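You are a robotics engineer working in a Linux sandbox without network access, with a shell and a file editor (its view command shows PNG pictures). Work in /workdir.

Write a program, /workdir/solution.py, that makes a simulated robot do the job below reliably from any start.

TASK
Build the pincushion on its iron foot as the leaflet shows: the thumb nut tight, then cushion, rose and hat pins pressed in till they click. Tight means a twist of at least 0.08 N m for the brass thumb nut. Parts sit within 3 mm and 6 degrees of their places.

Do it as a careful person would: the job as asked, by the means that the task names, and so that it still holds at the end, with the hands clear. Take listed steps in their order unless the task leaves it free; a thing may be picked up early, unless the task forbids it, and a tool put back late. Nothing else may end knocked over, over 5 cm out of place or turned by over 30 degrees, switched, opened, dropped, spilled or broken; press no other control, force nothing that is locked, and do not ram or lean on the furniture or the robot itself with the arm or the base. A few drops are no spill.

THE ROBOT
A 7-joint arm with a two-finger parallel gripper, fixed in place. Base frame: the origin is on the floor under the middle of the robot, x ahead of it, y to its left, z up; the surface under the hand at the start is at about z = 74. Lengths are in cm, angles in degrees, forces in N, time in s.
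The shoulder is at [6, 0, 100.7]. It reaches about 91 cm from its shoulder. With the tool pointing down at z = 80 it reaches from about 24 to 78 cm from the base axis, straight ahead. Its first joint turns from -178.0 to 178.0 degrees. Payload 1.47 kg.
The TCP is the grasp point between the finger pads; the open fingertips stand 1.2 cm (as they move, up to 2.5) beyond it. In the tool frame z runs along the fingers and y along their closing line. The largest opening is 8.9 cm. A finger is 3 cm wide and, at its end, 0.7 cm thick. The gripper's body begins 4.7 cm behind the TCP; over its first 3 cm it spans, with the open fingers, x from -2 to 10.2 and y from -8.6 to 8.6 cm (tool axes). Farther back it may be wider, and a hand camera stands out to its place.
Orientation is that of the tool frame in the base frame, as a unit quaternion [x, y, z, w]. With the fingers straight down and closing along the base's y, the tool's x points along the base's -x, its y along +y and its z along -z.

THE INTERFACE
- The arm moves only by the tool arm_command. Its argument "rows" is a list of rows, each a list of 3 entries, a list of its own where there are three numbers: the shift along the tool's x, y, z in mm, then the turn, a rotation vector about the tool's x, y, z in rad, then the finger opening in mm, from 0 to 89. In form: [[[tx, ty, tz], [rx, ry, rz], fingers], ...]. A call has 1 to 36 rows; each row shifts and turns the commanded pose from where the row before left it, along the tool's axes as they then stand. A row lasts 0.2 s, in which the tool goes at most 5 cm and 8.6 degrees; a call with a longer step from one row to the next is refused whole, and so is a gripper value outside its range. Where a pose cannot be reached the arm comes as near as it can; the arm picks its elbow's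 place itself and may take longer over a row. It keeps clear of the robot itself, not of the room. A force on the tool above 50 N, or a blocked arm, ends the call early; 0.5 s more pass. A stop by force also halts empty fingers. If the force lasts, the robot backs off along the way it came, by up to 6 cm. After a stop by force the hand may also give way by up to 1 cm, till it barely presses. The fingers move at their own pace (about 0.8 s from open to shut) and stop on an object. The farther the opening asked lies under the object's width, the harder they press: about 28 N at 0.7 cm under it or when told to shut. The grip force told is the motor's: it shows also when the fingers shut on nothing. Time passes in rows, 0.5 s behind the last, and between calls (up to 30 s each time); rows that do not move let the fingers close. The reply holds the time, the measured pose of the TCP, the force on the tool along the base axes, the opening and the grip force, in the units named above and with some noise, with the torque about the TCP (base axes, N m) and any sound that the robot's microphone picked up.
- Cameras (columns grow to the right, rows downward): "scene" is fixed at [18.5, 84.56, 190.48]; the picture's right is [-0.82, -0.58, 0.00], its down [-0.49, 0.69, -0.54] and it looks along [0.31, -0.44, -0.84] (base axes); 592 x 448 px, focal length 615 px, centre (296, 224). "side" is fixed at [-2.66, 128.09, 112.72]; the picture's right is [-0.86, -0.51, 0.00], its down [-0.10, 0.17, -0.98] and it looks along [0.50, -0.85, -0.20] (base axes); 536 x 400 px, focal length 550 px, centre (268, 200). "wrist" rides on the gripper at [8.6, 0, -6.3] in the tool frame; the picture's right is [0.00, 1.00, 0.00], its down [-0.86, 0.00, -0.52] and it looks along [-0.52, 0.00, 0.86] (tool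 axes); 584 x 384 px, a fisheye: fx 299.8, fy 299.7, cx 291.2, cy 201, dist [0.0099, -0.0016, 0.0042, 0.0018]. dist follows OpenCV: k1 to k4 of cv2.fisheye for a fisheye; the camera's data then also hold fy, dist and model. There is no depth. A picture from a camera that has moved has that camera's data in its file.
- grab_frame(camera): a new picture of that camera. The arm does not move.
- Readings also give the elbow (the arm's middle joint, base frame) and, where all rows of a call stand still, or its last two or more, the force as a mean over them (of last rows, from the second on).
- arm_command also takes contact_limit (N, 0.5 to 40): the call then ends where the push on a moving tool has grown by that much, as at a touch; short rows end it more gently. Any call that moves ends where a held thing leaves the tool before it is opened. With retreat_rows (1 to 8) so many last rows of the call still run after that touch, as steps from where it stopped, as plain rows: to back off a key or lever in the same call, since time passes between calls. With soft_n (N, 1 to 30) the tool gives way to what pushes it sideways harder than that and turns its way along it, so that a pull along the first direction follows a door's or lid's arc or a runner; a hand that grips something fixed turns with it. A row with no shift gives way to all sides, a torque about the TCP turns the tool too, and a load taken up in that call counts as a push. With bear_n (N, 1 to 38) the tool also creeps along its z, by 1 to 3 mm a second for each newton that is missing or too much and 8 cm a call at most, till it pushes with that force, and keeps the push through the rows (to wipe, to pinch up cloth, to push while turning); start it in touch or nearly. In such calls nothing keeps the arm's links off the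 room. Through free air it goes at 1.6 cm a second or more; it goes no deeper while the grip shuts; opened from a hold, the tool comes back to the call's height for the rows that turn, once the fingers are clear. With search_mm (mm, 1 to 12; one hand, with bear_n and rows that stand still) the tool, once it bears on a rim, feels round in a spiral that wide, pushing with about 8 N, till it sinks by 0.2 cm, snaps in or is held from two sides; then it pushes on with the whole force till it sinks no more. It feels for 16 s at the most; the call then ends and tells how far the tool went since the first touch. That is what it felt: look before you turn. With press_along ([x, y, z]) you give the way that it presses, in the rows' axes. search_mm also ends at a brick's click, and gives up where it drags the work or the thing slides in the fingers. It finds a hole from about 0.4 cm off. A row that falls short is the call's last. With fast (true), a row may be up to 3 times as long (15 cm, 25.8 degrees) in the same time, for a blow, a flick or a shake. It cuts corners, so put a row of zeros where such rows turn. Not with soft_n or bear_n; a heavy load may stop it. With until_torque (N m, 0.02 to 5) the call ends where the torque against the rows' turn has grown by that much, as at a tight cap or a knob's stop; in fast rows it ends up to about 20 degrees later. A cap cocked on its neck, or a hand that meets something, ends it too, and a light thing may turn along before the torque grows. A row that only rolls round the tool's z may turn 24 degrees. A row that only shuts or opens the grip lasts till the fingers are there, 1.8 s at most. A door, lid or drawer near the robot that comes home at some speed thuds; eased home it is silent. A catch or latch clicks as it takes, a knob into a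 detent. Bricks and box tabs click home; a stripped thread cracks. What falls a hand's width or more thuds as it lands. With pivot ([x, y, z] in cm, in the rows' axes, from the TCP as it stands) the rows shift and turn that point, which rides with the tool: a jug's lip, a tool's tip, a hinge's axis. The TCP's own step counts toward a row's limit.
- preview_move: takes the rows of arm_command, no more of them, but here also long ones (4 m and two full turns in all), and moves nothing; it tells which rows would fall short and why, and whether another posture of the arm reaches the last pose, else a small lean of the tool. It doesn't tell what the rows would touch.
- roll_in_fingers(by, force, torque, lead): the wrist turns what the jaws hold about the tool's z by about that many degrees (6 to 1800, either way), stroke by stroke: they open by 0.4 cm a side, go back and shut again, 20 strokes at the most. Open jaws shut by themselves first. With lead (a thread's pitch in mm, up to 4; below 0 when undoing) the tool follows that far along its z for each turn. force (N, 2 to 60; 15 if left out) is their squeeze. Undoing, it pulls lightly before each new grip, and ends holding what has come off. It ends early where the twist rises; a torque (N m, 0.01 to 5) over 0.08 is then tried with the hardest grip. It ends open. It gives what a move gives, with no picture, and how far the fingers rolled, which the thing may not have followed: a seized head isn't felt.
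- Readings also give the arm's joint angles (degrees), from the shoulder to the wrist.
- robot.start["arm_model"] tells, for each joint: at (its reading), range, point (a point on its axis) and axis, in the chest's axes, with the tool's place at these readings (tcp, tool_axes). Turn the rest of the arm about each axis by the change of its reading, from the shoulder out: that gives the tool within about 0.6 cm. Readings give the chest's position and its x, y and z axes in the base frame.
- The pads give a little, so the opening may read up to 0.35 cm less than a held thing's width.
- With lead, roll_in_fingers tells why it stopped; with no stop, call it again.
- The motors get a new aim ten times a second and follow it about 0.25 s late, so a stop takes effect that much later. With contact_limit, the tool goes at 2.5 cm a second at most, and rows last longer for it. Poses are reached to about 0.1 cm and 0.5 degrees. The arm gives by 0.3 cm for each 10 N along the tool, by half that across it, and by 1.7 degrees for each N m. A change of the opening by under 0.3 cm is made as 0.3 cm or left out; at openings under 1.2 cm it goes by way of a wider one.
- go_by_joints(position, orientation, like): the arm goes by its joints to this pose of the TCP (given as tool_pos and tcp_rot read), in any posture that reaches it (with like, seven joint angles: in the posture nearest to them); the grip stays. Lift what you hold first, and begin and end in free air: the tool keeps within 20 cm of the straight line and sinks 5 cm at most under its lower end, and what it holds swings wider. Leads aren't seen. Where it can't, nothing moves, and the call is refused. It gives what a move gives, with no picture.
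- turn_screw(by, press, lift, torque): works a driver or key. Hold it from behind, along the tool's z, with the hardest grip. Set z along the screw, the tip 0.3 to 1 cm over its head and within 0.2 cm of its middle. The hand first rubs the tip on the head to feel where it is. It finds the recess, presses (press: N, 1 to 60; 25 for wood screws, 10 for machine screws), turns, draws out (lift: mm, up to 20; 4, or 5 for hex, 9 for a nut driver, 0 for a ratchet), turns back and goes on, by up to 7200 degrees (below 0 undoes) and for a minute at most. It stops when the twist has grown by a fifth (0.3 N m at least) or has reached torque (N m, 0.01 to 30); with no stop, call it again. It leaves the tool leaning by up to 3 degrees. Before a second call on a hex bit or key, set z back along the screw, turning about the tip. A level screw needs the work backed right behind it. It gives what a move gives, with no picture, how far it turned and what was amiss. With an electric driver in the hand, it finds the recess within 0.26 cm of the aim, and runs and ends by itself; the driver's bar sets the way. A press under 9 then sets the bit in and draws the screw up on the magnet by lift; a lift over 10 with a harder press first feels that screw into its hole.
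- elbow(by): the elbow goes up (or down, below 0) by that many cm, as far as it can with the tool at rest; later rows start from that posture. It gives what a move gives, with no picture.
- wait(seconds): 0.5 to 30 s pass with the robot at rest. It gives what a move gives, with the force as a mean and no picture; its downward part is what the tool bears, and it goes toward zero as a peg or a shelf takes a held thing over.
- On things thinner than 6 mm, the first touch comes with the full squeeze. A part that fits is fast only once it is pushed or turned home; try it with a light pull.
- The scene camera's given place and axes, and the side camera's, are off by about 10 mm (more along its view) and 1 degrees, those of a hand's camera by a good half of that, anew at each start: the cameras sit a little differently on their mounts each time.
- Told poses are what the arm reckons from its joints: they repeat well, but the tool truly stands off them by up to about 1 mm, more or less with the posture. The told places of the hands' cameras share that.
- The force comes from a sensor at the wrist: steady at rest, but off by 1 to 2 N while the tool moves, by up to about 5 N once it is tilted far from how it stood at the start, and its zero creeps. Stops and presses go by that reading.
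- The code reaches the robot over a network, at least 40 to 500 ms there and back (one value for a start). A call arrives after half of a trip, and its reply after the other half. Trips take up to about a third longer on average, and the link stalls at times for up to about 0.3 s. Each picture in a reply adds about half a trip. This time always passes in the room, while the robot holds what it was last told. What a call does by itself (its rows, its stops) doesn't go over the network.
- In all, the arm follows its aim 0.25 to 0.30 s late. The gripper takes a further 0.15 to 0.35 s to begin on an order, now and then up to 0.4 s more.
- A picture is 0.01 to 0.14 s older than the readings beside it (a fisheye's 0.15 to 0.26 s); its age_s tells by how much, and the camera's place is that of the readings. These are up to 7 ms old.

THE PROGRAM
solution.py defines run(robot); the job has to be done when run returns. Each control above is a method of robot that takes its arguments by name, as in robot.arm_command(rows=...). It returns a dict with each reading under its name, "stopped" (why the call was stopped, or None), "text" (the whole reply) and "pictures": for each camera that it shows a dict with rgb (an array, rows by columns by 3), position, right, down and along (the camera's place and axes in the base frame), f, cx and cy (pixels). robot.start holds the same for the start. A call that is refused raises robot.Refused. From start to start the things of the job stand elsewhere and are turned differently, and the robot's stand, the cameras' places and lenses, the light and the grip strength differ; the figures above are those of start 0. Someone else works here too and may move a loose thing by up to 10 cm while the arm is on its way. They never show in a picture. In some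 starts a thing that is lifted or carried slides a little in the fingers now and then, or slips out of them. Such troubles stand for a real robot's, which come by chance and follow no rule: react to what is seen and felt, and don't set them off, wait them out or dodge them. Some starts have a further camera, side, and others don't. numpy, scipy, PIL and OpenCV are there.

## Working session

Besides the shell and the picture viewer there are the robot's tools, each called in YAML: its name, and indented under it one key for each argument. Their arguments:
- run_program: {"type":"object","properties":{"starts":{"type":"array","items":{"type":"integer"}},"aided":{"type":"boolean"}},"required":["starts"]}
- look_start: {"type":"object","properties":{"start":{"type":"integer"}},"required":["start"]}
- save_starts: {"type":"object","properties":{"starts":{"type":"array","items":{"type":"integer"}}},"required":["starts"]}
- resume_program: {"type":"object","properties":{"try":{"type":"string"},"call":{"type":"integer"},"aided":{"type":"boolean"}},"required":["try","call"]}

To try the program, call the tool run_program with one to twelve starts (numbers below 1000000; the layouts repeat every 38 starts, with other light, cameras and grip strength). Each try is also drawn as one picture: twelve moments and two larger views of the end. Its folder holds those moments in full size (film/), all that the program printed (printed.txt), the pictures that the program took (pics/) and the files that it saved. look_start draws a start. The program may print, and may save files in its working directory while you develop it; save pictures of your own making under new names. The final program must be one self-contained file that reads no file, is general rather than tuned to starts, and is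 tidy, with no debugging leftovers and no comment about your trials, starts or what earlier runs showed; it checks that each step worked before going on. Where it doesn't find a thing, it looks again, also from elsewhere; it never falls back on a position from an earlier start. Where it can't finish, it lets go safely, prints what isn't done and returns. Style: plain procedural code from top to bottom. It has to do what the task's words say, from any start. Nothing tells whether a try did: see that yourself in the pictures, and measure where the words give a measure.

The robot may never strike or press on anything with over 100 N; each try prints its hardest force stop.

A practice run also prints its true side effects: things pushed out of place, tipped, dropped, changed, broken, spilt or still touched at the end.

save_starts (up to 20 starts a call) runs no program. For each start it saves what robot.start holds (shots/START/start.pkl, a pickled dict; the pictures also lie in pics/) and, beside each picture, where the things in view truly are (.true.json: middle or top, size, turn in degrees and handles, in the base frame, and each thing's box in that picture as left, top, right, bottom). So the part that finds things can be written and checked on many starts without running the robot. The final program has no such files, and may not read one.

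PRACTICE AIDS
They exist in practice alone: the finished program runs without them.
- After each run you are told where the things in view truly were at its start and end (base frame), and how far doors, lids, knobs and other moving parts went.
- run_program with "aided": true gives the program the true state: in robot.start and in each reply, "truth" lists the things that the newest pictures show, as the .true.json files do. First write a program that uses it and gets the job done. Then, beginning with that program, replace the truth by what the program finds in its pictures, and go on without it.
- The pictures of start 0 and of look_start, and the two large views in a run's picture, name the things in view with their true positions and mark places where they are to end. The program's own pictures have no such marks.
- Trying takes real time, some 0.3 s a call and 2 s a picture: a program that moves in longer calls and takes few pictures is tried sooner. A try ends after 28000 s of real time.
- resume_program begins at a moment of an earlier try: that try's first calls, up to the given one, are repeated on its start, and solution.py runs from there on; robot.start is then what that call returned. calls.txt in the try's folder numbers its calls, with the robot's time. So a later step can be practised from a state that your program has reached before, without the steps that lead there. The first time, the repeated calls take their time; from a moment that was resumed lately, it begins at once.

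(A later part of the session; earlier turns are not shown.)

```bash
cd /workdir; head -150 runs/017_start0/dbg.txt | cut -c1-210
```

```text
> learn_work_place t0 call 0 
  > survey t2 call 1 
        travel True t17 dt5.2 [49.89 31.48 96.37] q [  37   12    0  103   -4   63 -121] dq [-31   2  34   0  -8   1   5] e [-0.01 -0.03 -0.05] 
        travel True t20 dt2.8 [49.87 42.79 96.37] q [  45   25    0   85   -2   66 -153] dq [-29   5  39  -1 -20   3  12] e [ 0.04 -0.01 -0.04] 
  < survey t44 cpu0.5 [9] 
  < take_stock t44 cpu22.0 None cushion[64.85 -2.62 75.91] lace bobbin[61.37 42.58 77.3 ] tart tin[68.76 17.46 75.71] green bobbin[71.8  25.59 76.6 ] thumb nut[73.16  9.71 75.04] pearl collar[55.04 48.57 75.71]
< learn_work_place t44 cpu25.4 True 
> do_step t44 call 20 lace bobbin
  > find t44 call 20 lace bobbin
        travel True t75 dt5.0 [61.88 42.74 83.1 ] q [  38   48    0   71   -2   52 -168] dq [-17   3  26  -1 -25   4  12] e [-0.04 -0.04 -0.12] 
  < find t89 cpu1.7 True ([61.32 42.6  77.3 ], [0. 0. 1.]) err [-0.08  0.1  -0.  ] true [61.4, 42.5, 77.3] tilt 0 yaw -100.0
  < plan_grasp t89 cpu0.3 (([0.   0.   3.54], [ 0.  0. -1.]), [61.32 42.6  80.84], R(z[ 0.  0. -1.],x[0.77 0.64 0.  ]), 6.05, None) 
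  > pick_up t89 call 29 lace bobbin
    fit [13] shift [ 0.04 -0.05 -0.09] turn 0.0 support 0.80 / 0.42 before: err [-0.08  0.1  -0.  ] 
    < close_on t104 cpu0.0 True p [61.3  42.55 80.85] F [0.1, 0.1, 0.1] T [-0.04, 0.0, 0.01] w 4.37 clicks 0
    ! arm_command {} [61.37, 42.54, 82.32] F [0.0, 0.2, 0.0] T [-0.03, 0.0, 0.0] stopped in row 4: the held thing left the tool; the commanded pose is   
    < let_go t110 cpu0.0 None p [61.33 42.55 88.61] F [0.0, 0.2, -0.1] T [-0.03, 0.0, 0.0] w 6.08 clicks 0
  < pick_up t110 cpu0.2 False 
  > find t110 call 40 lace bobbin
    > survey t110 call 40 
        travel True t124 dt5.4 [50.95 21.59 96.37] q [ 25   3   0 115   1  58 164] dq [ 25   0 -25   0   2   0  -1] e [-0.03 -0.    0.05] 
    < survey t151 cpu0.5 [9] 
    < take_stock t151 cpu18.9 None cushion[64.88 -2.61 75.91] lace bobbin[61.45 42.64 77.3 ] tart tin[68.75 17.47 75.71] green bobbin[71.79 25.57 76.6 ] thumb nut[73.18  9.7  75.04] pearl collar[55.04 48.59 75.
  < find t189 cpu21.0 True ([61.45 42.63 77.3 ], [0. 0. 1.]) err [-0.05  0.13 -0.  ] true [61.5, 42.5, 77.3] tilt 0 yaw -104.0
  < plan_grasp t189 cpu0.4 (([0.   0.   3.54], [ 0.  0. -1.]), [61.45 42.63 80.84], R(z[ 0.  0. -1.],x[0.77 0.64 0.  ]), 6.05, None) 
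  > pick_up t189 call 68 lace bobbin
    fit [27] shift [-0.02 -0.03 -0.06] turn 0.0 support 0.83 / 0.42 before: err [-0.05  0.13 -0.  ] 
    < close_on t204 cpu0.0 True p [61.5  42.63 80.85] F [-0.2, 0.5, 0.8] T [-0.04, -0.01, 0.0] w 4.37 clicks 0
  < pick_up t207 cpu0.3 True 
  > mount t207 call 77 lace bobbin
    > line_up t207 call 77 lace bobbin
        fit [28] shift [ 0.03 -0.12  0.  ] turn 0.8 support 0.81 / 0.42 before: err [-0.08  0.14  0.03] 
        fit [28] shift [ 0.    0.01 -0.01] turn 0.0 support 0.74 / 0.42 before: err [-0.05  0.02  0.03] 
      < see_grip t210 cpu0.3 None grip ([-0.03  0.    3.55], [ 0. -0. -1.]) w 4.37 tilt 0.2 err [-0.1   0.12  0.02] true [59.4, 28.0, 92.2] tilt 0 yaw -114.0
    < line_up t210 cpu0.4 ([59.47 28.09 83.85], R(z[-0.  0. -1.],x[0.87 0.5  0.  ])) 
    > feed_in t210 call 79 lace bobbin
      < poke t215 cpu0.0 0.16 p [59.56 28.1  93.89] F [-0.3, -0.5, -0.3] T [-0.05, -0.03, 0.0] w 4.37 clicks 0
      < poke t220 cpu0.0 0.12 p [59.44 27.97 93.93] F [0.8, 0.6, 1.2] T [-0.01, -0.06, 0.01] w 4.37 clicks 0
      < poke t226 cpu0.0 0.96 p [59.58 27.95 93.09] F [0.0, 0.1, 0.1] T [-0.02, 0.0, -0.01] w 4.37 clicks 0
    < feed_in t226 cpu0.0 True 
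    > slide_down t226 call 87 lace bobbin
      ! arm_command {'contact_limit': 3} [59.59, 27.99, 87.26] F [-0.5, 1.1, -0.5] T [0.03, 0.01, 0.0] stopped in row 21: the force on the tool changed by as much as was ask  
      ! arm_command {'contact_limit': 3} [59.55, 27.92, 86.95] F [-0.4, 2.5, -0.6] T [0.11, 0.0, 0.0] stopped in row 4: the force on the tool changed by as much as was aske  
      ! arm_command {'contact_limit': 3} [59.57, 27.92, 86.95] F [-1.5, 2.9, 0.2] T [0.1, 0.04, 0.0] stopped in row 4: the force on the tool changed by as much as was aske  
      ! arm_command {'contact_limit': 3} [59.62, 27.91, 86.34] F [-1.7, 2.3, 0.0] T [0.08, 0.05, -0.01] stopped in row 5: the force on the tool changed by as much as was aske  
      ! arm_command {'contact_limit': 3} [59.63, 27.94, 84.92] F [-2.6, 1.5, -0.8] T [0.05, 0.06, 0.0] stopped in row 8: the force on the tool changed by as much as was aske  
      ! arm_command {'contact_limit': 3} [59.66, 27.98, 85.19] F [-1.3, 0.2, 0.2] T [0.0, 0.01, 0.0] stopped in row 3: the force on the tool changed by as much as was aske  
      ! arm_command {'contact_limit': 3} [59.54, 27.95, 83.84] F [0.7, 0.8, 1.1] T [0.05, -0.1, 0.01] stopped in row 10: the force on the tool changed by as much as was ask  
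    < slide_down t254 cpu0.1 None p [59.54 27.95 83.84] F [0.7, 0.8, 1.1] T [0.05, -0.1, 0.01] w 4.37 clicks 0
    < let_go t258 cpu0.0 None p [59.45 27.93 90.11] F [-0.3, 0.2, 0.1] T [-0.03, -0.05, -0.01] w 5.29 clicks 0
  < mount t258 cpu0.5 True 
  > secure t258 call 111 lace bobbin
    > see_on_stack t258 call 111 lace bobbin
      fit [29, 30, 31] shift [-0.04 -0.11 -0.06] turn 0.0 support 0.61 / 0.42 before: err [-0.06  0.17 -0.  ] 
    < see_on_stack t277 cpu0.7 ([59.41 27.96 80.24], (view, view, view)) seat[-0.04 -0.11 -0.06] err [-0.09  0.06 -0.06] true [59.5, 27.9, 80.3] tilt 0 yaw -114.0
  < secure t277 cpu0.7 True 
< do_step t277 cpu25.1 True 
> do_step t277 call 118 pearl collar
  > find t277 call 118 pearl collar
  < find t293 cpu1.1 True ([55.06 48.56 75.71], [0. 0. 1.]) err [-0.04  0.06  0.01] true [55.1, 48.5, 75.7] tilt 0 yaw 18.0
  < plan_grasp t293 cpu0.5 (([0.   0.   2.04], [ 0.  0. -1.]), [55.06 48.56 77.75], R(z[ 0.  0. -1.],x[ 0.98 -0.17  0.  ]), 4.50, None) 
  > pick_up t293 call 127 pearl collar
    fit [36] shift [ 0.06 -0.02  0.12] turn 0.0 support 0.90 / 0.4 before: err [-0.04  0.06  0.01] 
    < close_on t307 cpu0.0 True p [55.07 48.57 77.77] F [-0.3, 0.0, 0.5] T [0.0, -0.05, 0.0] w 2.97 clicks 0
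  < pick_up t309 cpu0.2 True 
  > mount t309 call 136 pearl collar
    > line_up t309 call 136 pearl collar
        fit [37] shift [-1.11  0.44 -0.99] turn 9.0 support 0.42 / 0.4 before: err [-0.08  0.23  0.02] 
      < see_grip t312 cpu0.1 None grip ([-1.18  0.    3.03], [ 0.16 -0.   -0.99]) w 2.97 tilt 8.7 err [-1.1   0.82 -0.97] true [59.5, 28.0, 90.7] tilt 1 yaw -1.0
        fit [38] shift [0.98 0.14 1.03] turn 8.0 support 0.40 / 0.4 before: err [-1.16 -0.11 -1.22] 
      < see_grip t316 cpu0.2 None grip ([-0.05  0.    2.16], [ 0.02 -0.   -1.  ]) w 2.97 tilt 8.0 err [-0.21  0.14 -0.19] true [60.4, 28.3, 91.9] tilt 9 yaw 43.0
        fit [39] shift [-0.02 -0.13 -0.05] turn 0.4 support 0.51 / 0.4 before: err [-0.24  0.15 -0.13] 
        fit [39] shift [0.02 0.   0.02] turn 0.0 support 0.50 / 0.4 before: err [-0.26  0.02 -0.18] 
      < see_grip t317 cpu0.2 None grip ([-0.08  0.    2.19], [ 0.02 -0.   -1.  ]) w 2.97 tilt 0.2 err [-0.27  0.14 -0.16] true [59.6, 28.1, 90.8] tilt 1 yaw 44.0
    < line_up t317 cpu0.7 ([59.47 28.04 85.3 ], R(z[ 0.02  0.   -1.  ],x[0.97 0.26 0.02])) 
    > feed_in t317 call 142 pearl collar
      < poke t323 cpu0.0 0.28 p [59.46 28.   90.82] F [-0.4, -0.1, 0.4] T [-0.02, -0.03, 0.01] w 2.97 clicks 0
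      < poke t329 cpu0.0 0.93 p [59.39 27.88 90.17] F [-0.1, 0.0, 0.4] T [-0.01, -0.02, 0.02] w 2.97 clicks 0
    < feed_in t329 cpu0.0 True 
    > slide_down t329 call 147 pearl collar
    < slide_down t336 cpu0.0 None p [59.48 27.9  85.21] F [-0.3, 0.0, 1.9] T [-0.02, -0.03, 0.01] w 2.97 clicks 0
    < let_go t340 cpu0.0 None p [59.36 27.86 91.46] F [0.0, 0.0, 0.2] T [-0.02, 0.0, 0.0] w 3.84 clicks 0
  < mount t340 cpu0.7 True 
  > secure t340 call 153 pearl collar
    > see_on_stack t340 call 153 pearl collar
        travel True t360 dt5.4 [59.72 27.58 88.91] q [ 31  28  -1  92 -10  58 -97] dq [-21   2  26  -1 -15   3  10] e [-0.    0.07 -0.11] 
      fit [40, 41, 42] shift [ 0.09 -0.02 -0.01] turn 0.0 support 0.47 / 0.4 before: err [-0.17  0.13  0.01] 
    < see_on_stack t360 cpu0.6 ([59.51 28.   83.1 ], (view, view, view)) seat[ 0.09 -0.02 -0.01] err [-0.09  0.1   0.  ] true [59.6, 27.9, 83.1] tilt 0 yaw 44.0
  < secure t360 cpu0.6 True 
< do_step t360 cpu3.1 True 
> do_step t360 call 160 green bobbin
  > find t360 call 160 green bobbin
        travel True t365 dt3.9 [68.41 24.85 84.05] q [  24   34   -2  101   -9   22 -160] dq [-27   4  31  -3 -33   7  21] e [-0.    0.03  0.01] 
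  < find t381 cpu1.4 True ([71.77 25.56 76.6 ], [0. 0. 1.]) err [-0.03  0.06 -0.  ] true [71.8, 25.5, 76.6] tilt 0 yaw -177.0
  < plan_grasp t381 cpu0.3 (([0.   0.   1.96], [ 0.  0. -1.]), [71.77 25.56 78.56], R(z[ 0.  0. -1.],x[0.64 0.77 0.  ]), 5.12, None) 
  > pick_up t381 call 169 green bobbin
    fit [47] shift [-0.01 -0.03 -0.07] turn 0.0 support 0.87 / 0.32 before: err [-0.03  0.06 -0.  ] 
    < close_on t397 cpu0.0 True p [71.77 25.56 78.5 ] F [0.1, 0.0, 0.4] T [-0.01, 0.01, 0.0] w 3.53 clicks 0
  < pick_up t399 cpu0.2 True 
  > mount t399 call 178 green bobbin
    > line_up t399 call 178 green bobbin
        fit [48] shift [-0.01 -0.14  0.04] turn 1.7 support 0.86 / 0.32 before: err [-0.12  0.15 -0.04] 
        fit [48] shift [ 0.01 -0.   -0.01] turn 0.0 support 0.76 / 0.32 before: err [-0.13  0.01  0.  ] 
      < see_grip t402 cpu0.2 None grip ([-0.07  0.    1.93], [ 0. -0. -1.]) w 3.53 tilt 0.1 err [-0.18  0.12 -0.01] true [59.4, 28.1, 91.6] tilt 0 yaw 163.0
    < line_up t402 cpu0.3 ([59.53 28.06 87.13], R(z[-0.  0. -1.],x[0.87 0.5  0.  ])) 
    > feed_in t402 call 180 green bobbin
      < poke t407 cpu0.0 0.24 p [59.56 28.04 91.49] F [0.0, -0.3, 0.2] T [-0.03, -0.01, 0.01] w 3.53 clicks 0
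      < poke t412 cpu0.0 0.25 p [59.45 27.96 91.48] F [0.3, 0.0, 0.3] T [-0.01, 0.05, 0.01] w 3.53 clicks 0
      < poke t418 cpu0.0 0.88 p [59.59 27.9  90.85] F [0.0, 0.2, 0.2] T [-0.02, 0.01, 0.01] w 3.53 clicks 0
    < feed_in t418 cpu0.0 True 
    > slide_down t418 call 188 green bobbin
      ! arm_command {'contact_limit': 3} [59.6, 27.94, 87.1] F [0.0, 0.0, 0.9] T [0.0, 0.01, 0.01] stopped in row 10: the force on the tool changed by as much as was ask  
    < slide_down t425 cpu0.0 None p [59.6  27.94 87.1 ] F [0.0, 0.0, 0.9] T [0.0, 0.01, 0.01] w 3.53 clicks 0
    < let_go t429 cpu0.0 None p [59.6  27.96 93.39] F [0.1, 0.0, 0.2] T [-0.01, 0.01, 0.0] w 4.4 clicks 0
  < mount t429 cpu0.3 True 
  > secure t429 call 194 green bobbin
    > see_on_stack t429 call 194 green bobbin
      fit [49, 50, 51] shift [ 0.03 -0.04 -0.06] turn 0.0 support 0.67 / 0.32 before: err [-0.14  0.12 -0.  ] 
    < see_on_stack t445 cpu0.6 ([59.5  27.98 85.14], (view, view, view)) seat[ 0.03 -0.04 -0.06] err [-0.1   0.08 -0.06] true [59.6, 27.9, 85.2] tilt 0 yaw 164.0
  < secure t445 cpu0.6 True 
< do_step t445 cpu2.7 True 
> do_step t445 call 201 tart tin
  > find t445 call 201 tart tin
        travel True t464 dt5.0 [69.32 16.99 83.89] q [  13   48    1   66    4   69 -135] dq [-18   4  30  -1 -25   2  12] e [-0.03  0.04  0.05] 
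  < find t464 cpu1.5 True ([68.75 17.46 75.71], [0. 0. 1.]) err [-0.05  0.06  0.01] true [68.8, 17.4, 75.7] tilt 0 yaw -7.0
  < plan_grasp t464 cpu0.3 (([0.   0.   1.72], [ 0.  0. -1.]), [68.75 17.46 77.43], R(z[ 0.  0. -1.],x[0.94 0.34 0.  ]), 7.42, None) 
  > pick_up t464 call 210 tart tin
    fit [56] shift [ 0.04 -0.03  0.  ] turn 0.0 support 1.01 / 0.55 before: err [-0.05  0.06  0.01] 
    < close_on t479 cpu0.0 True p [68.74 17.41 77.5 ] F [0.5, -0.5, 1.4] T [0.02, 0.01, 0.03] w 5.85 clicks 0
  < pick_up t482 cpu0.2 True 
  > mount t482 call 219 tart tin
    > line_up t482 call 219 tart tin
        fit [57] shift [-0.28 -0.44 -0.51] turn 3.3 support 0.64 / 0.55 before: err [-0.17  0.06  0.06] 
      < see_grip t485 cpu0.1 None grip ([-0.46  0.    2.23], [ 0.06 -0.   -1.  ]) w 5.85 tilt 3.3 err [-0.57 -0.17 -0.45] true [59.5, 28.1, 90.6] tilt 1 yaw 3.0
    < line_up t485 cpu0.2 ([59.76 28.17 89.56], R(z[ 0.05  0.03 -1.  ],x[0.86 0.5  0.06])) 
    > feed_in t485 call 221 tart tin
      < poke t490 cpu0.0 0.43 p [59.78 28.21 90.73] F [0.4, -0.3, 0.4] T [0.03, 0.03, 0.01] w 5.85 clicks 0
      < poke t496 cpu0.0 0.45 p [59.72 28.06 90.71] F [0.0, -0.4, 0.7] T [0.03, 0.02, 0.02] w 5.85 clicks 0
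      < poke t502 cpu0.0 0.44 p [59.88 28.01 90.72] F [0.3, -0.2, 0.5] T [0.04, 0.05, 0.02] w 5.85 clicks 0
      < poke t508 cpu0.0 0.43 p [59.89 28.07 90.73] F [0.1, -0.4, 0.3] T [0.03, 0.04, 0.02] w 5.85 clicks 0
      < poke t514 cpu0.0 0.43 p [59.82 28.4  90.73] F [0.0, -0.4, 0.5] T [0.04, 0.02, 0.01] w 5.85 clicks 0
      < poke t520 cpu0.0 0.45 p [59.61 28.33 90.71] F [0.3, -0.3, 0.7] T [0.04, 0.02, 0.02] w 5.85 clicks 0
      < poke t526 cpu0.0 0.45 p [59.56 28.14 90.71] F [-0.1, -0.2, 0.5] T [0.0, 0.02, 0.02] w 5.85 clicks 0
      < poke t531 cpu0.0 0.50 p [59.41 28.02 90.66] F [0.2, -0.9, 0.2] T [0.04, 0.02, 0.02] w 5.85 clicks 0
      < poke t537 cpu0.0 0.45 p [59.79 27.91 90.71] F [0.1, -0.4, 0.9] T [0.02, 0.05, 0.03] w 5.85 clicks 0
      < poke t543 cpu0.0 0.42 p [60.03 27.99 90.74] F [0.2, -0.3, 0.9] T [0.03, 0.05, 0.02] w 5.85 clicks 0
      < poke t549 cpu0.0 0.42 p [59.98 28.24 90.74] F [0.3, -0.3, 0.6] T [0.03, 0.07, 0.02] w 5.85 clicks 0
      < poke t555 cpu0.0 0.43 p [59.84 28.42 90.73] F [-0.2, -0.5, 0.8] T [0.02, 0.02, 0.03] w 5.85 clicks 0
      < poke t561 cpu0.0 0.43 p [59.55 28.37 90.73] F [0.4, -0.3, 0.7] T [0.06, 0.06, 0.02] w 5.85 clicks 0
      < poke t567 cpu0.0 0.45 p [59.63 27.97 90.71] F [0.3, -0.1, 0.5] T [0.01, 0.05, 0.02] w 5.85 clicks 0
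```

```bash
cd /workdir && tail -n +150 runs/017_start0/dbg.txt | grep -v -E 'poke|travel True|> |close_on|let_go' | cut -c1-250 | head -120
```

```text
    < feed_in t669 cpu0.3 False 
        fit [58] shift [ 0.09 -0.2  -0.01] turn 3.8 support 0.66 / 0.55 before: err [-0.49 -0.08 -0.54] 
      < see_grip t672 cpu0.2 None grip ([-0.48  0.    2.24], [ 0.12 -0.   -0.99]) w 5.85 tilt 4.1 err [-0.52 -0.09 -0.55] true [59.8, 28.2, 91.2] tilt 1 yaw 3.0
    < line_up t672 cpu0.2 ([59.65 28.11 89.59], R(z[ 0.11  0.06 -0.99],x[0.86 0.5  0.12])) 
    < feed_in t792 cpu0.2 True 
    < slide_down t796 cpu0.0 None p [59.27 27.9  89.29] F [0.4, -0.1, 0.7] T [-0.06, 0.04, 0.0] w 5.85 clicks 0
  < mount t800 cpu0.9 True 
      fit [59, 60, 61] shift [-0.03  0.03 -0.06] turn 0.0 support 0.86 / 0.55 before: err [-0.02  0.    0.01] 
    < see_on_stack t820 cpu0.6 ([59.45 28.03 87.25], (view, view, view)) seat[-0.03  0.03 -0.06] err [-0.05  0.03 -0.05] true [59.5, 28.0, 87.3] tilt 0 yaw 2.0
  < secure t820 cpu0.6 True 
< do_step t820 cpu3.5 True 
  < find t839 cpu1.3 True ([73.15  9.74 75.04], [0. 0. 1.]) err [-0.05  0.04  0.04] true [73.2, 9.7, 75.0] tilt 0 yaw 106.0
  < plan_grasp t839 cpu0.9 (([-0.57 -0.    1.96], [ 0.34  0.   -0.94]), [73.02  9.74 77.08], R(z[ 0.34 -0.   -0.94],x[ 0.94 -0.    0.34]), 4.05, None) 
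    fit [66] shift [-0.31 -0.02 -0.74] turn 0.0 support 0.77 / 0.4 before: err [-0.05  0.04  0.04] 
    ! arm_command {} [73.01, 9.73, 81.11] F [0.1, 0.5, 0.8] T [-0.08, 0.07, 0.0] stopped in row 3: the held thing left the tool; the commanded pose is   
  < pick_up t863 cpu0.3 False 
    < survey t909 cpu0.4 [9] 
    < take_stock t909 cpu8.8 None cushion[64.84 -2.6  75.91] thumb nut[72.93 10.03 75.12] rose[47.12 52.   76.21] hat pin 1[53.92  3.77 78.41] hat pin 2[53.93  8.58 78.42]
  < find t938 cpu10.3 True ([72.91 10.01 75.1 ], [0.11 0.02 0.99]) err [0.01 0.11 0.  ] true [72.9, 9.9, 75.1] tilt 7 yaw 122.0
  < plan_grasp t938 cpu0.8 (([-0.4  -0.    2.51], [ 0.  0. -1.]), [72.81 10.13 77.64], R(z[-0.11 -0.02 -0.99],x[-0.98  0.14  0.11]), 4.05, None) 
    fit [80] shift [-0.03  0.01  0.06] turn 0.0 support 0.80 / 0.4 before: err [0.01 0.11 0.  ] tru
  < pick_up t962 cpu0.2 True 
        fit [81] shift [ 0.02 -0.12  0.05] turn 1.5 support 0.78 / 0.4 before: err [-0.12  0.1  -0.11] 
        fit [81] shift [0.06 0.04 0.04] turn 0.0 support 0.79 / 0.4 before: err [-0.1  -0.03 -0.06] 
      < see_grip t969 cpu0.2 None grip ([-0.38  0.    2.42], [ 0. -0. -1.]) w 2.44 tilt 0.3 err [-0.1   0.11 -0.02] true [59.4, 28.0, 91.3] tilt 0 yaw -19.0
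    < line_up t969 cpu0.3 ([59.79 28.2  91.26], R(z[-0.  0. -1.],x[0.87 0.5  0.  ])) 
    < feed_in t974 cpu0.0 True 
  < mount t978 cpu0.3 True 
      fit [82, 83, 84] shift [-0.02  0.    0.73] turn 0.0 support 0.78 / 0.4 before: err [-0.04  0.12 -0.79] 
    < see_on_stack t997 cpu0.6 ([59.44 28.02 88.84], (view, view, view)) seat[-0.02  0.    0.73] err [-0.06  0.12 -0.06] true [59.5, 27.9, 88.9] tilt 0 yaw -18.0
      < reach_down t1007 cpu0.1 ([59.46 28.02 91.36], R(z[ 0.  0. -1.],x[ 0.87 -0.5   0.  ])) p [59.52 27.97 91.42] F [0.3, 0.2, 1.3] T [-0.03, 0.04, 0.01] w 3.53 clicks 0
    < take_from_above t1010 cpu0.1 True p [59.51 27.94 91.43] F [-0.5, -1.1, 1.3] T [-0.04, 0.07, 0.0] w 2.44 clicks 0
      ! roll_in_fingers {'by': 1800, 'force': 20, 'torque': 0.15, 'lead': 1.25} [59.46, 27.96, 91.1] F [0.3, -0.1, 1.2] T [0.03, 0.05, 0.02] None  05, 0.02] | width: 3.75 | finger_force: 0.1 | joint angles: [47.7, 30.5, -25.5, 87.9, 13.4, 64.4, 175.0
      ! roll_in_fingers {'by': np.float64(1576.8776987438714), 'force': 20, 'torque': 0.15, 'lead': 1.25} [59.47, 27.91, 90.82] F [0.1, 0.0, 1.2] T [0.0, 0.03, 0.02] None  .03, 0.02] | width: 3.75 | finger_force: 0.0 | joint angles: [41.4, 29.8, -17.
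      ! roll_in_fingers {'by': np.float64(770.4776987438682), 'force': 20, 'torque': 0.15, 'lead': 1.25} [59.55, 28.01, 90.81] F [-0.1, 0.1, 1.0] T [0.0, 0.0, 0.0] the twist at the wrist rose to the torque asked for  7, 29.1, 6.6, 87.4, -4.3, 64.0, 2
    < screw_down t1179 cpu0.2 True p [59.55 28.01 90.81] F [-0.1, 0.1, 1.0] T [0.0, 0.0, 0.0] w 3.67 clicks 0
      fit [85, 86, 87] shift [-0.02  0.02 -0.07] turn 0.0 support 0.75 / 0.4 before: err [-0.04  0.02  0.01] 
    < see_on_stack t1200 cpu0.7 ([59.44 28.04 88.04], (view, view, view)) seat[-0.02  0.02 -0.07] err [-0.06  0.04 -0.06] true [59.5, 28.0, 88.1] tilt 0 yaw -19.0
  < secure t1200 cpu1.5 True 
< do_step t1200 cpu15.7 True 
  < find t1220 cpu2.0 True ([64.86 -2.56 75.91], [0. 0. 1.]) err [-0.04  0.04  0.01] true [64.9, -2.6, 75.9] tilt 1 yaw 142.0
  < plan_grasp t1220 cpu0.5 (([0.   0.   1.13], [ 0.  0. -1.]), [64.86 -2.56 77.04], R(z[ 0.  0. -1.],x[ 0.17 -0.98  0.  ]), 7.38, None) 
    fit [92] shift [-0.05  0.02  0.03] turn 0.0 support 0.67 / 0.48 before: err [-0.04  0.04  0.01] 
  < pick_up t1239 cpu0.2 True 
        fit [93] shift [ 0.13 -0.08 -0.01] turn 1.4 support 0.65 / 0.48 before: err [-0.21  0.1   0.01] 
        fit [93] shift [ 0.   -0.01  0.02] turn 0.0 support 0.55 / 0.48 before: err [-0.08  0.02  0.  ] 
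      < see_grip t1243 cpu0.2 None grip ([0.11 0.   1.11], [ 0. -0. -1.]) w 5.71 tilt 0.4 err [-0.11  0.13  0.02] true [59.5, 28.1, 92.8] tilt 1 yaw -128.0
    < line_up t1243 cpu0.3 ([59.35 28.   90.1 ], R(z[-0.  0. -1.],x[0.97 0.26 0.  ])) 
    < feed_in t1249 cpu0.0 True 
      ! arm_command {'contact_limit': 3} [59.39, 27.99, 90.22] F [0.2, -0.1, 1.7] T [0.05, -0.01, 0.01] stopped in row 10: the force on the tool changed by as much as was ask  
    < slide_down t1253 cpu0.0 None p [59.39 27.99 90.22] F [0.2, -0.1, 1.7] T [0.05, -0.01, 0.01] w 5.71 clicks 0
  < mount t1258 cpu0.3 True 
      fit [94, 95, 96] shift [-0.05  0.06  0.07] turn 0.0 support 0.69 / 0.48 before: err [-0.05  0.03 -0.09] 
    < see_on_stack t1274 cpu0.7 ([59.39 28.08 88.98], (view, view, view)) seat[-0.05  0.06  0.07] err [-0.11  0.08 -0.02] true [59.5, 28.0, 89.0] tilt 0 yaw -128.0
    < find_eyelets t1274 cpu0.0 [-0.61 -0.79  0.  ] 
      < reach_down t1286 cpu0.1 ([59.39 28.08 91.  ], R(z[-0.  0. -1.],x[0.87 0.5  0.  ])) p [59.43 28.14 90.99] F [0.1, 0.0, 0.9] T [0.01, 0.02, 0.01] w 6.89 clicks 0
    < take_from_above t1288 cpu0.1 True p [59.46 28.11 91.03] F [0.9, -1.2, 2.0] T [-0.01, -0.02, 0.01] w 5.77 clicks 0
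      fit [97, 98, 99] shift [-0.    0.03  0.08] turn 0.0 support 0.66 / 0.48 before: err [-0.01  0.08 -0.09] 
    < see_on_stack t1311 cpu0.7 ([59.39 28.11 88.99], (view, view, view)) seat[-0.    0.03  0.08] err [-0.01  0.11 -0.01] true [59.4, 28.0, 89.0] tilt 0 yaw -90.0
    < find_eyelets t1311 cpu0.0 [-0. -1.  0.] 
        ! arm_command {'contact_limit': 2} [59.41, 28.13, 93.36] F [0.1, -0.3, 1.3] T [0.04, 0.0, 0.01] stopped in row 7: the force on the tool changed by as much as was aske  
      < reach_down t1320 cpu0.1 ([59.39 28.11 92.91], R(z[ 0.  0. -1.],x[ 0.97 -0.26  0.  ])) p [59.41 28.13 93.36] F [0.1, -0.3, 1.3] T [0.04, 0.0, 0.01] w 0.0 clicks 0
        ! arm_command {'bear_n': 22, 'press_along': [0.005950456892212267, -0.0007865891552773028, 0.9999819865078944]} [59.55, 28.17, 93.23] F [-6.6, -3.7, 22.2] T [-0.07, 0.3, 0.0] None snap 
      < press t1326 cpu0.0 None p [59.42 28.13 93.28] F [0.1, -0.1, 0.9] T [0.04, 0.02, 0.01] w 0.0 clicks 1
    < press_from_above t1328 cpu0.1 None p [59.36 28.09 96.28] F [-0.2, -0.1, 0.6] T [0.02, -0.01, 0.01] w 0.0 clicks 1
      fit [100, 101, 102] shift [ 0.06  0.01 -0.02] turn 0.0 support 0.68 / 0.48 before: err [-0.11  0.11  0.01] 
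    < see_on_stack t1345 cpu0.7 ([59.45 28.12 88.89], (view, view, view)) seat[ 0.06  0.01 -0.02] err [-0.05  0.12 -0.01] true [59.5, 28.0, 88.9] tilt 0 yaw -90.0
    < find_eyelets t1345 cpu0.0 [-0.01 -1.    0.  ] 
  < secure t1345 cpu2.3 True 
< do_step t1345 cpu5.4 True 
  < find t1364 cpu1.4 True ([47.19 52.   76.21], [0. 0. 1.]) err [-0.11  0.1   0.01] true [47.3, 51.9, 76.2] tilt 0 yaw 146.0
  < plan_grasp t1364 cpu0.6 (([0.   0.   1.87], [ 0.  0. -1.]), [47.19 52.   78.08], R(z[ 0.  0. -1.],x[0.64 0.77 0.  ]), 4.60, None) 
    fit [107] shift [-0.57 -0.87 -1.07] turn 0.0 support 0.42 / 0.12 before: err [-0.11  0.1   0.01] 
  < pick_up t1374 cpu0.2 False 
  < find t1396 cpu1.3 True ([47.18 51.93 76.21], [0. 0. 1.]) err [-0.12  0.03  0.01] true [47.3, 51.9, 76.2] tilt 0 yaw 146.0
  < plan_grasp t1396 cpu0.7 (([0.   0.   1.87], [ 0.  0. -1.]), [47.18 51.93 78.08], R(z[ 0.  0. -1.],x[0.64 0.77 0.  ]), 4.60, None) 
    fit [112] shift [-0.41 -0.75 -1.06] turn 0.0 support 0.39 / 0.12 before: err [-0.12  0.03  0.01] 
  < pick_up t1404 cpu0.2 False 
  < find t1427 cpu1.3 True ([47.3  52.03 76.21], [0. 0. 1.]) err [0.   0.13 0.01] true [47.3, 51.9, 76.2] tilt 0 yaw 146.0
  < plan_grasp t1427 cpu0.6 (([0.   0.   1.87], [ 0.  0. -1.]), [47.3  52.03 78.08], R(z[ 0.  0. -1.],x[0.64 0.77 0.  ]), 4.60, None) 
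    fit [117] shift [-0.62 -0.79 -0.88] turn 0.0 support 0.34 / 0.12 before: err [0.   0.13 0.01] tru
  < pick_up t1436 cpu0.2 False 
  < find t1458 cpu1.4 True ([47.18 52.06 76.21], [0. 0. 1.]) err [-0.12  0.16  0.01] true [47.3, 51.9, 76.2] tilt 0 yaw 146.0
  < plan_grasp t1458 cpu0.6 (([0.   0.   1.87], [ 0.  0. -1.]), [47.18 52.06 78.08], R(z[ 0.  0. -1.],x[0.64 0.77 0.  ]), 4.60, None) 
    fit [122] shift [-0.5  -0.92 -1.06] turn 0.0 support 0.41 / 0.12 before: err [-0.12  0.16  0.01] 
  < pick_up t1466 cpu0.2 False 
  < find t1488 cpu1.4 True ([47.24 51.92 76.21], [0. 0. 1.]) err [-0.06  0.02  0.01] true [47.3, 51.9, 76.2] tilt 0 yaw 146.0
  < plan_grasp t1488 cpu0.6 (([0.   0.   1.87], [ 0.  0. -1.]), [47.24 51.92 78.08], R(z[ 0.  0. -1.],x[0.64 0.77 0.  ]), 4.60, None) 
    fit [127] shift [-0.56 -0.68 -0.95] turn 0.0 support 0.34 / 0.12 before: err [-0.06  0.02  0.01] 
  < pick_up t1497 cpu0.2 False 
  < find t1519 cpu1.4 True ([47.16 51.98 76.21], [0. 0. 1.]) err [-0.14  0.08  0.01] true [47.3, 51.9, 76.2] tilt 0 yaw 146.0
  < plan_grasp t1519 cpu0.6 (([0.   0.   1.87], [ 0.  0. -1.]), [47.16 51.98 78.08], R(z[ 0.  0. -1.],x[0.64 0.77 0.  ]), 4.60, None) 
    fit [132] shift [-0.47 -0.83 -1.02] turn 0.0 support 0.34 / 0.12 before: err [-0.14  0.08  0.01] 
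  < pick_up t1527 cpu0.2 False 
  < find t1547 cpu1.4 True ([47.16 51.97 76.21], [0. 0. 1.]) err [-0.14  0.07  0.01] true [47.3, 51.9, 76.2] tilt 0 yaw 146.0
  < plan_grasp t1547 cpu0.6 (([0.   0.   1.87], [ 0.  0. -1.]), [47.16 51.97 78.08], R(z[ 0.  0. -1.],x[0.64 0.77 0.  ]), 4.60, None) 
    fit [137] shift [-0.32 -0.66 -0.96] turn 0.0 support 0.33 / 0.12 before: err [-0.14  0.07  0.01] 
  < pick_up t1557 cpu0.2 False 
  < find t1576 cpu1.4 True ([47.23 52.   76.21], [0. 0. 1.]) err [-0.07  0.1   0.01] true [47.3, 51.9, 76.2] tilt 0 yaw 146.0
  < plan_grasp t1576 cpu0.7 (([0.   0.   1.87], [ 0.  0. -1.]), [47.23 52.   78.08], R(z[ 0.  0. -1.],x[0.64 0.77 0.  ]), 4.60, None) 
    fit [142] shift [-0.62 -0.86 -1.07] turn 0.0 support 0.41 / 0.12 before: err [-0.07  0.1   0.01] 
  < pick_up t1586 cpu0.2 False 
  < find t1608 cpu1.4 True ([47.16 51.99 76.21], [0. 0. 1.]) err [-0.14  0.09  0.01] true [47.3, 51.9, 76.2] tilt 0 yaw 146.0
  < plan_grasp t1608 cpu0.7 (([0.   0.   1.87], [ 0.  0. -1.]), [47.16 51.99 78.08], R(z[ 0.  0. -1.],x[0.64 0.77 0.  ]), 4.60, None) 
    fit [147] shift [-0.48 -0.93 -1.08] turn 0.0 support 0.39 / 0.12 before: err [-0.14  0.09  0.01] 
  < pick_up t1616 cpu0.2 False 
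  < find t1638 cpu1.4 True ([47.2  52.05 76.21], [0. 0. 1.]) err [-0.1   0.15  0.01] true [47.3, 51.9, 76.2] tilt 0 yaw 146.0
  < plan_grasp t1638 cpu0.7 (([0.   0.   1.87], [ 0.  0. -1.]), [47.2  52.05 78.08], R(z[ 0.  0. -1.],x[0.64 0.77 0.  ]), 4.60, None) 
    fit [152] shift [-0.19 -0.58 -0.55] turn 0.0 support 0.31 / 0.12 before: err [-0.1   0.15  0.01] 
  < pick_up t1646 cpu0.2 False 
< do_step t1646 cpu22.1 False 
< withdraw t1654 cpu0.0 None 
```

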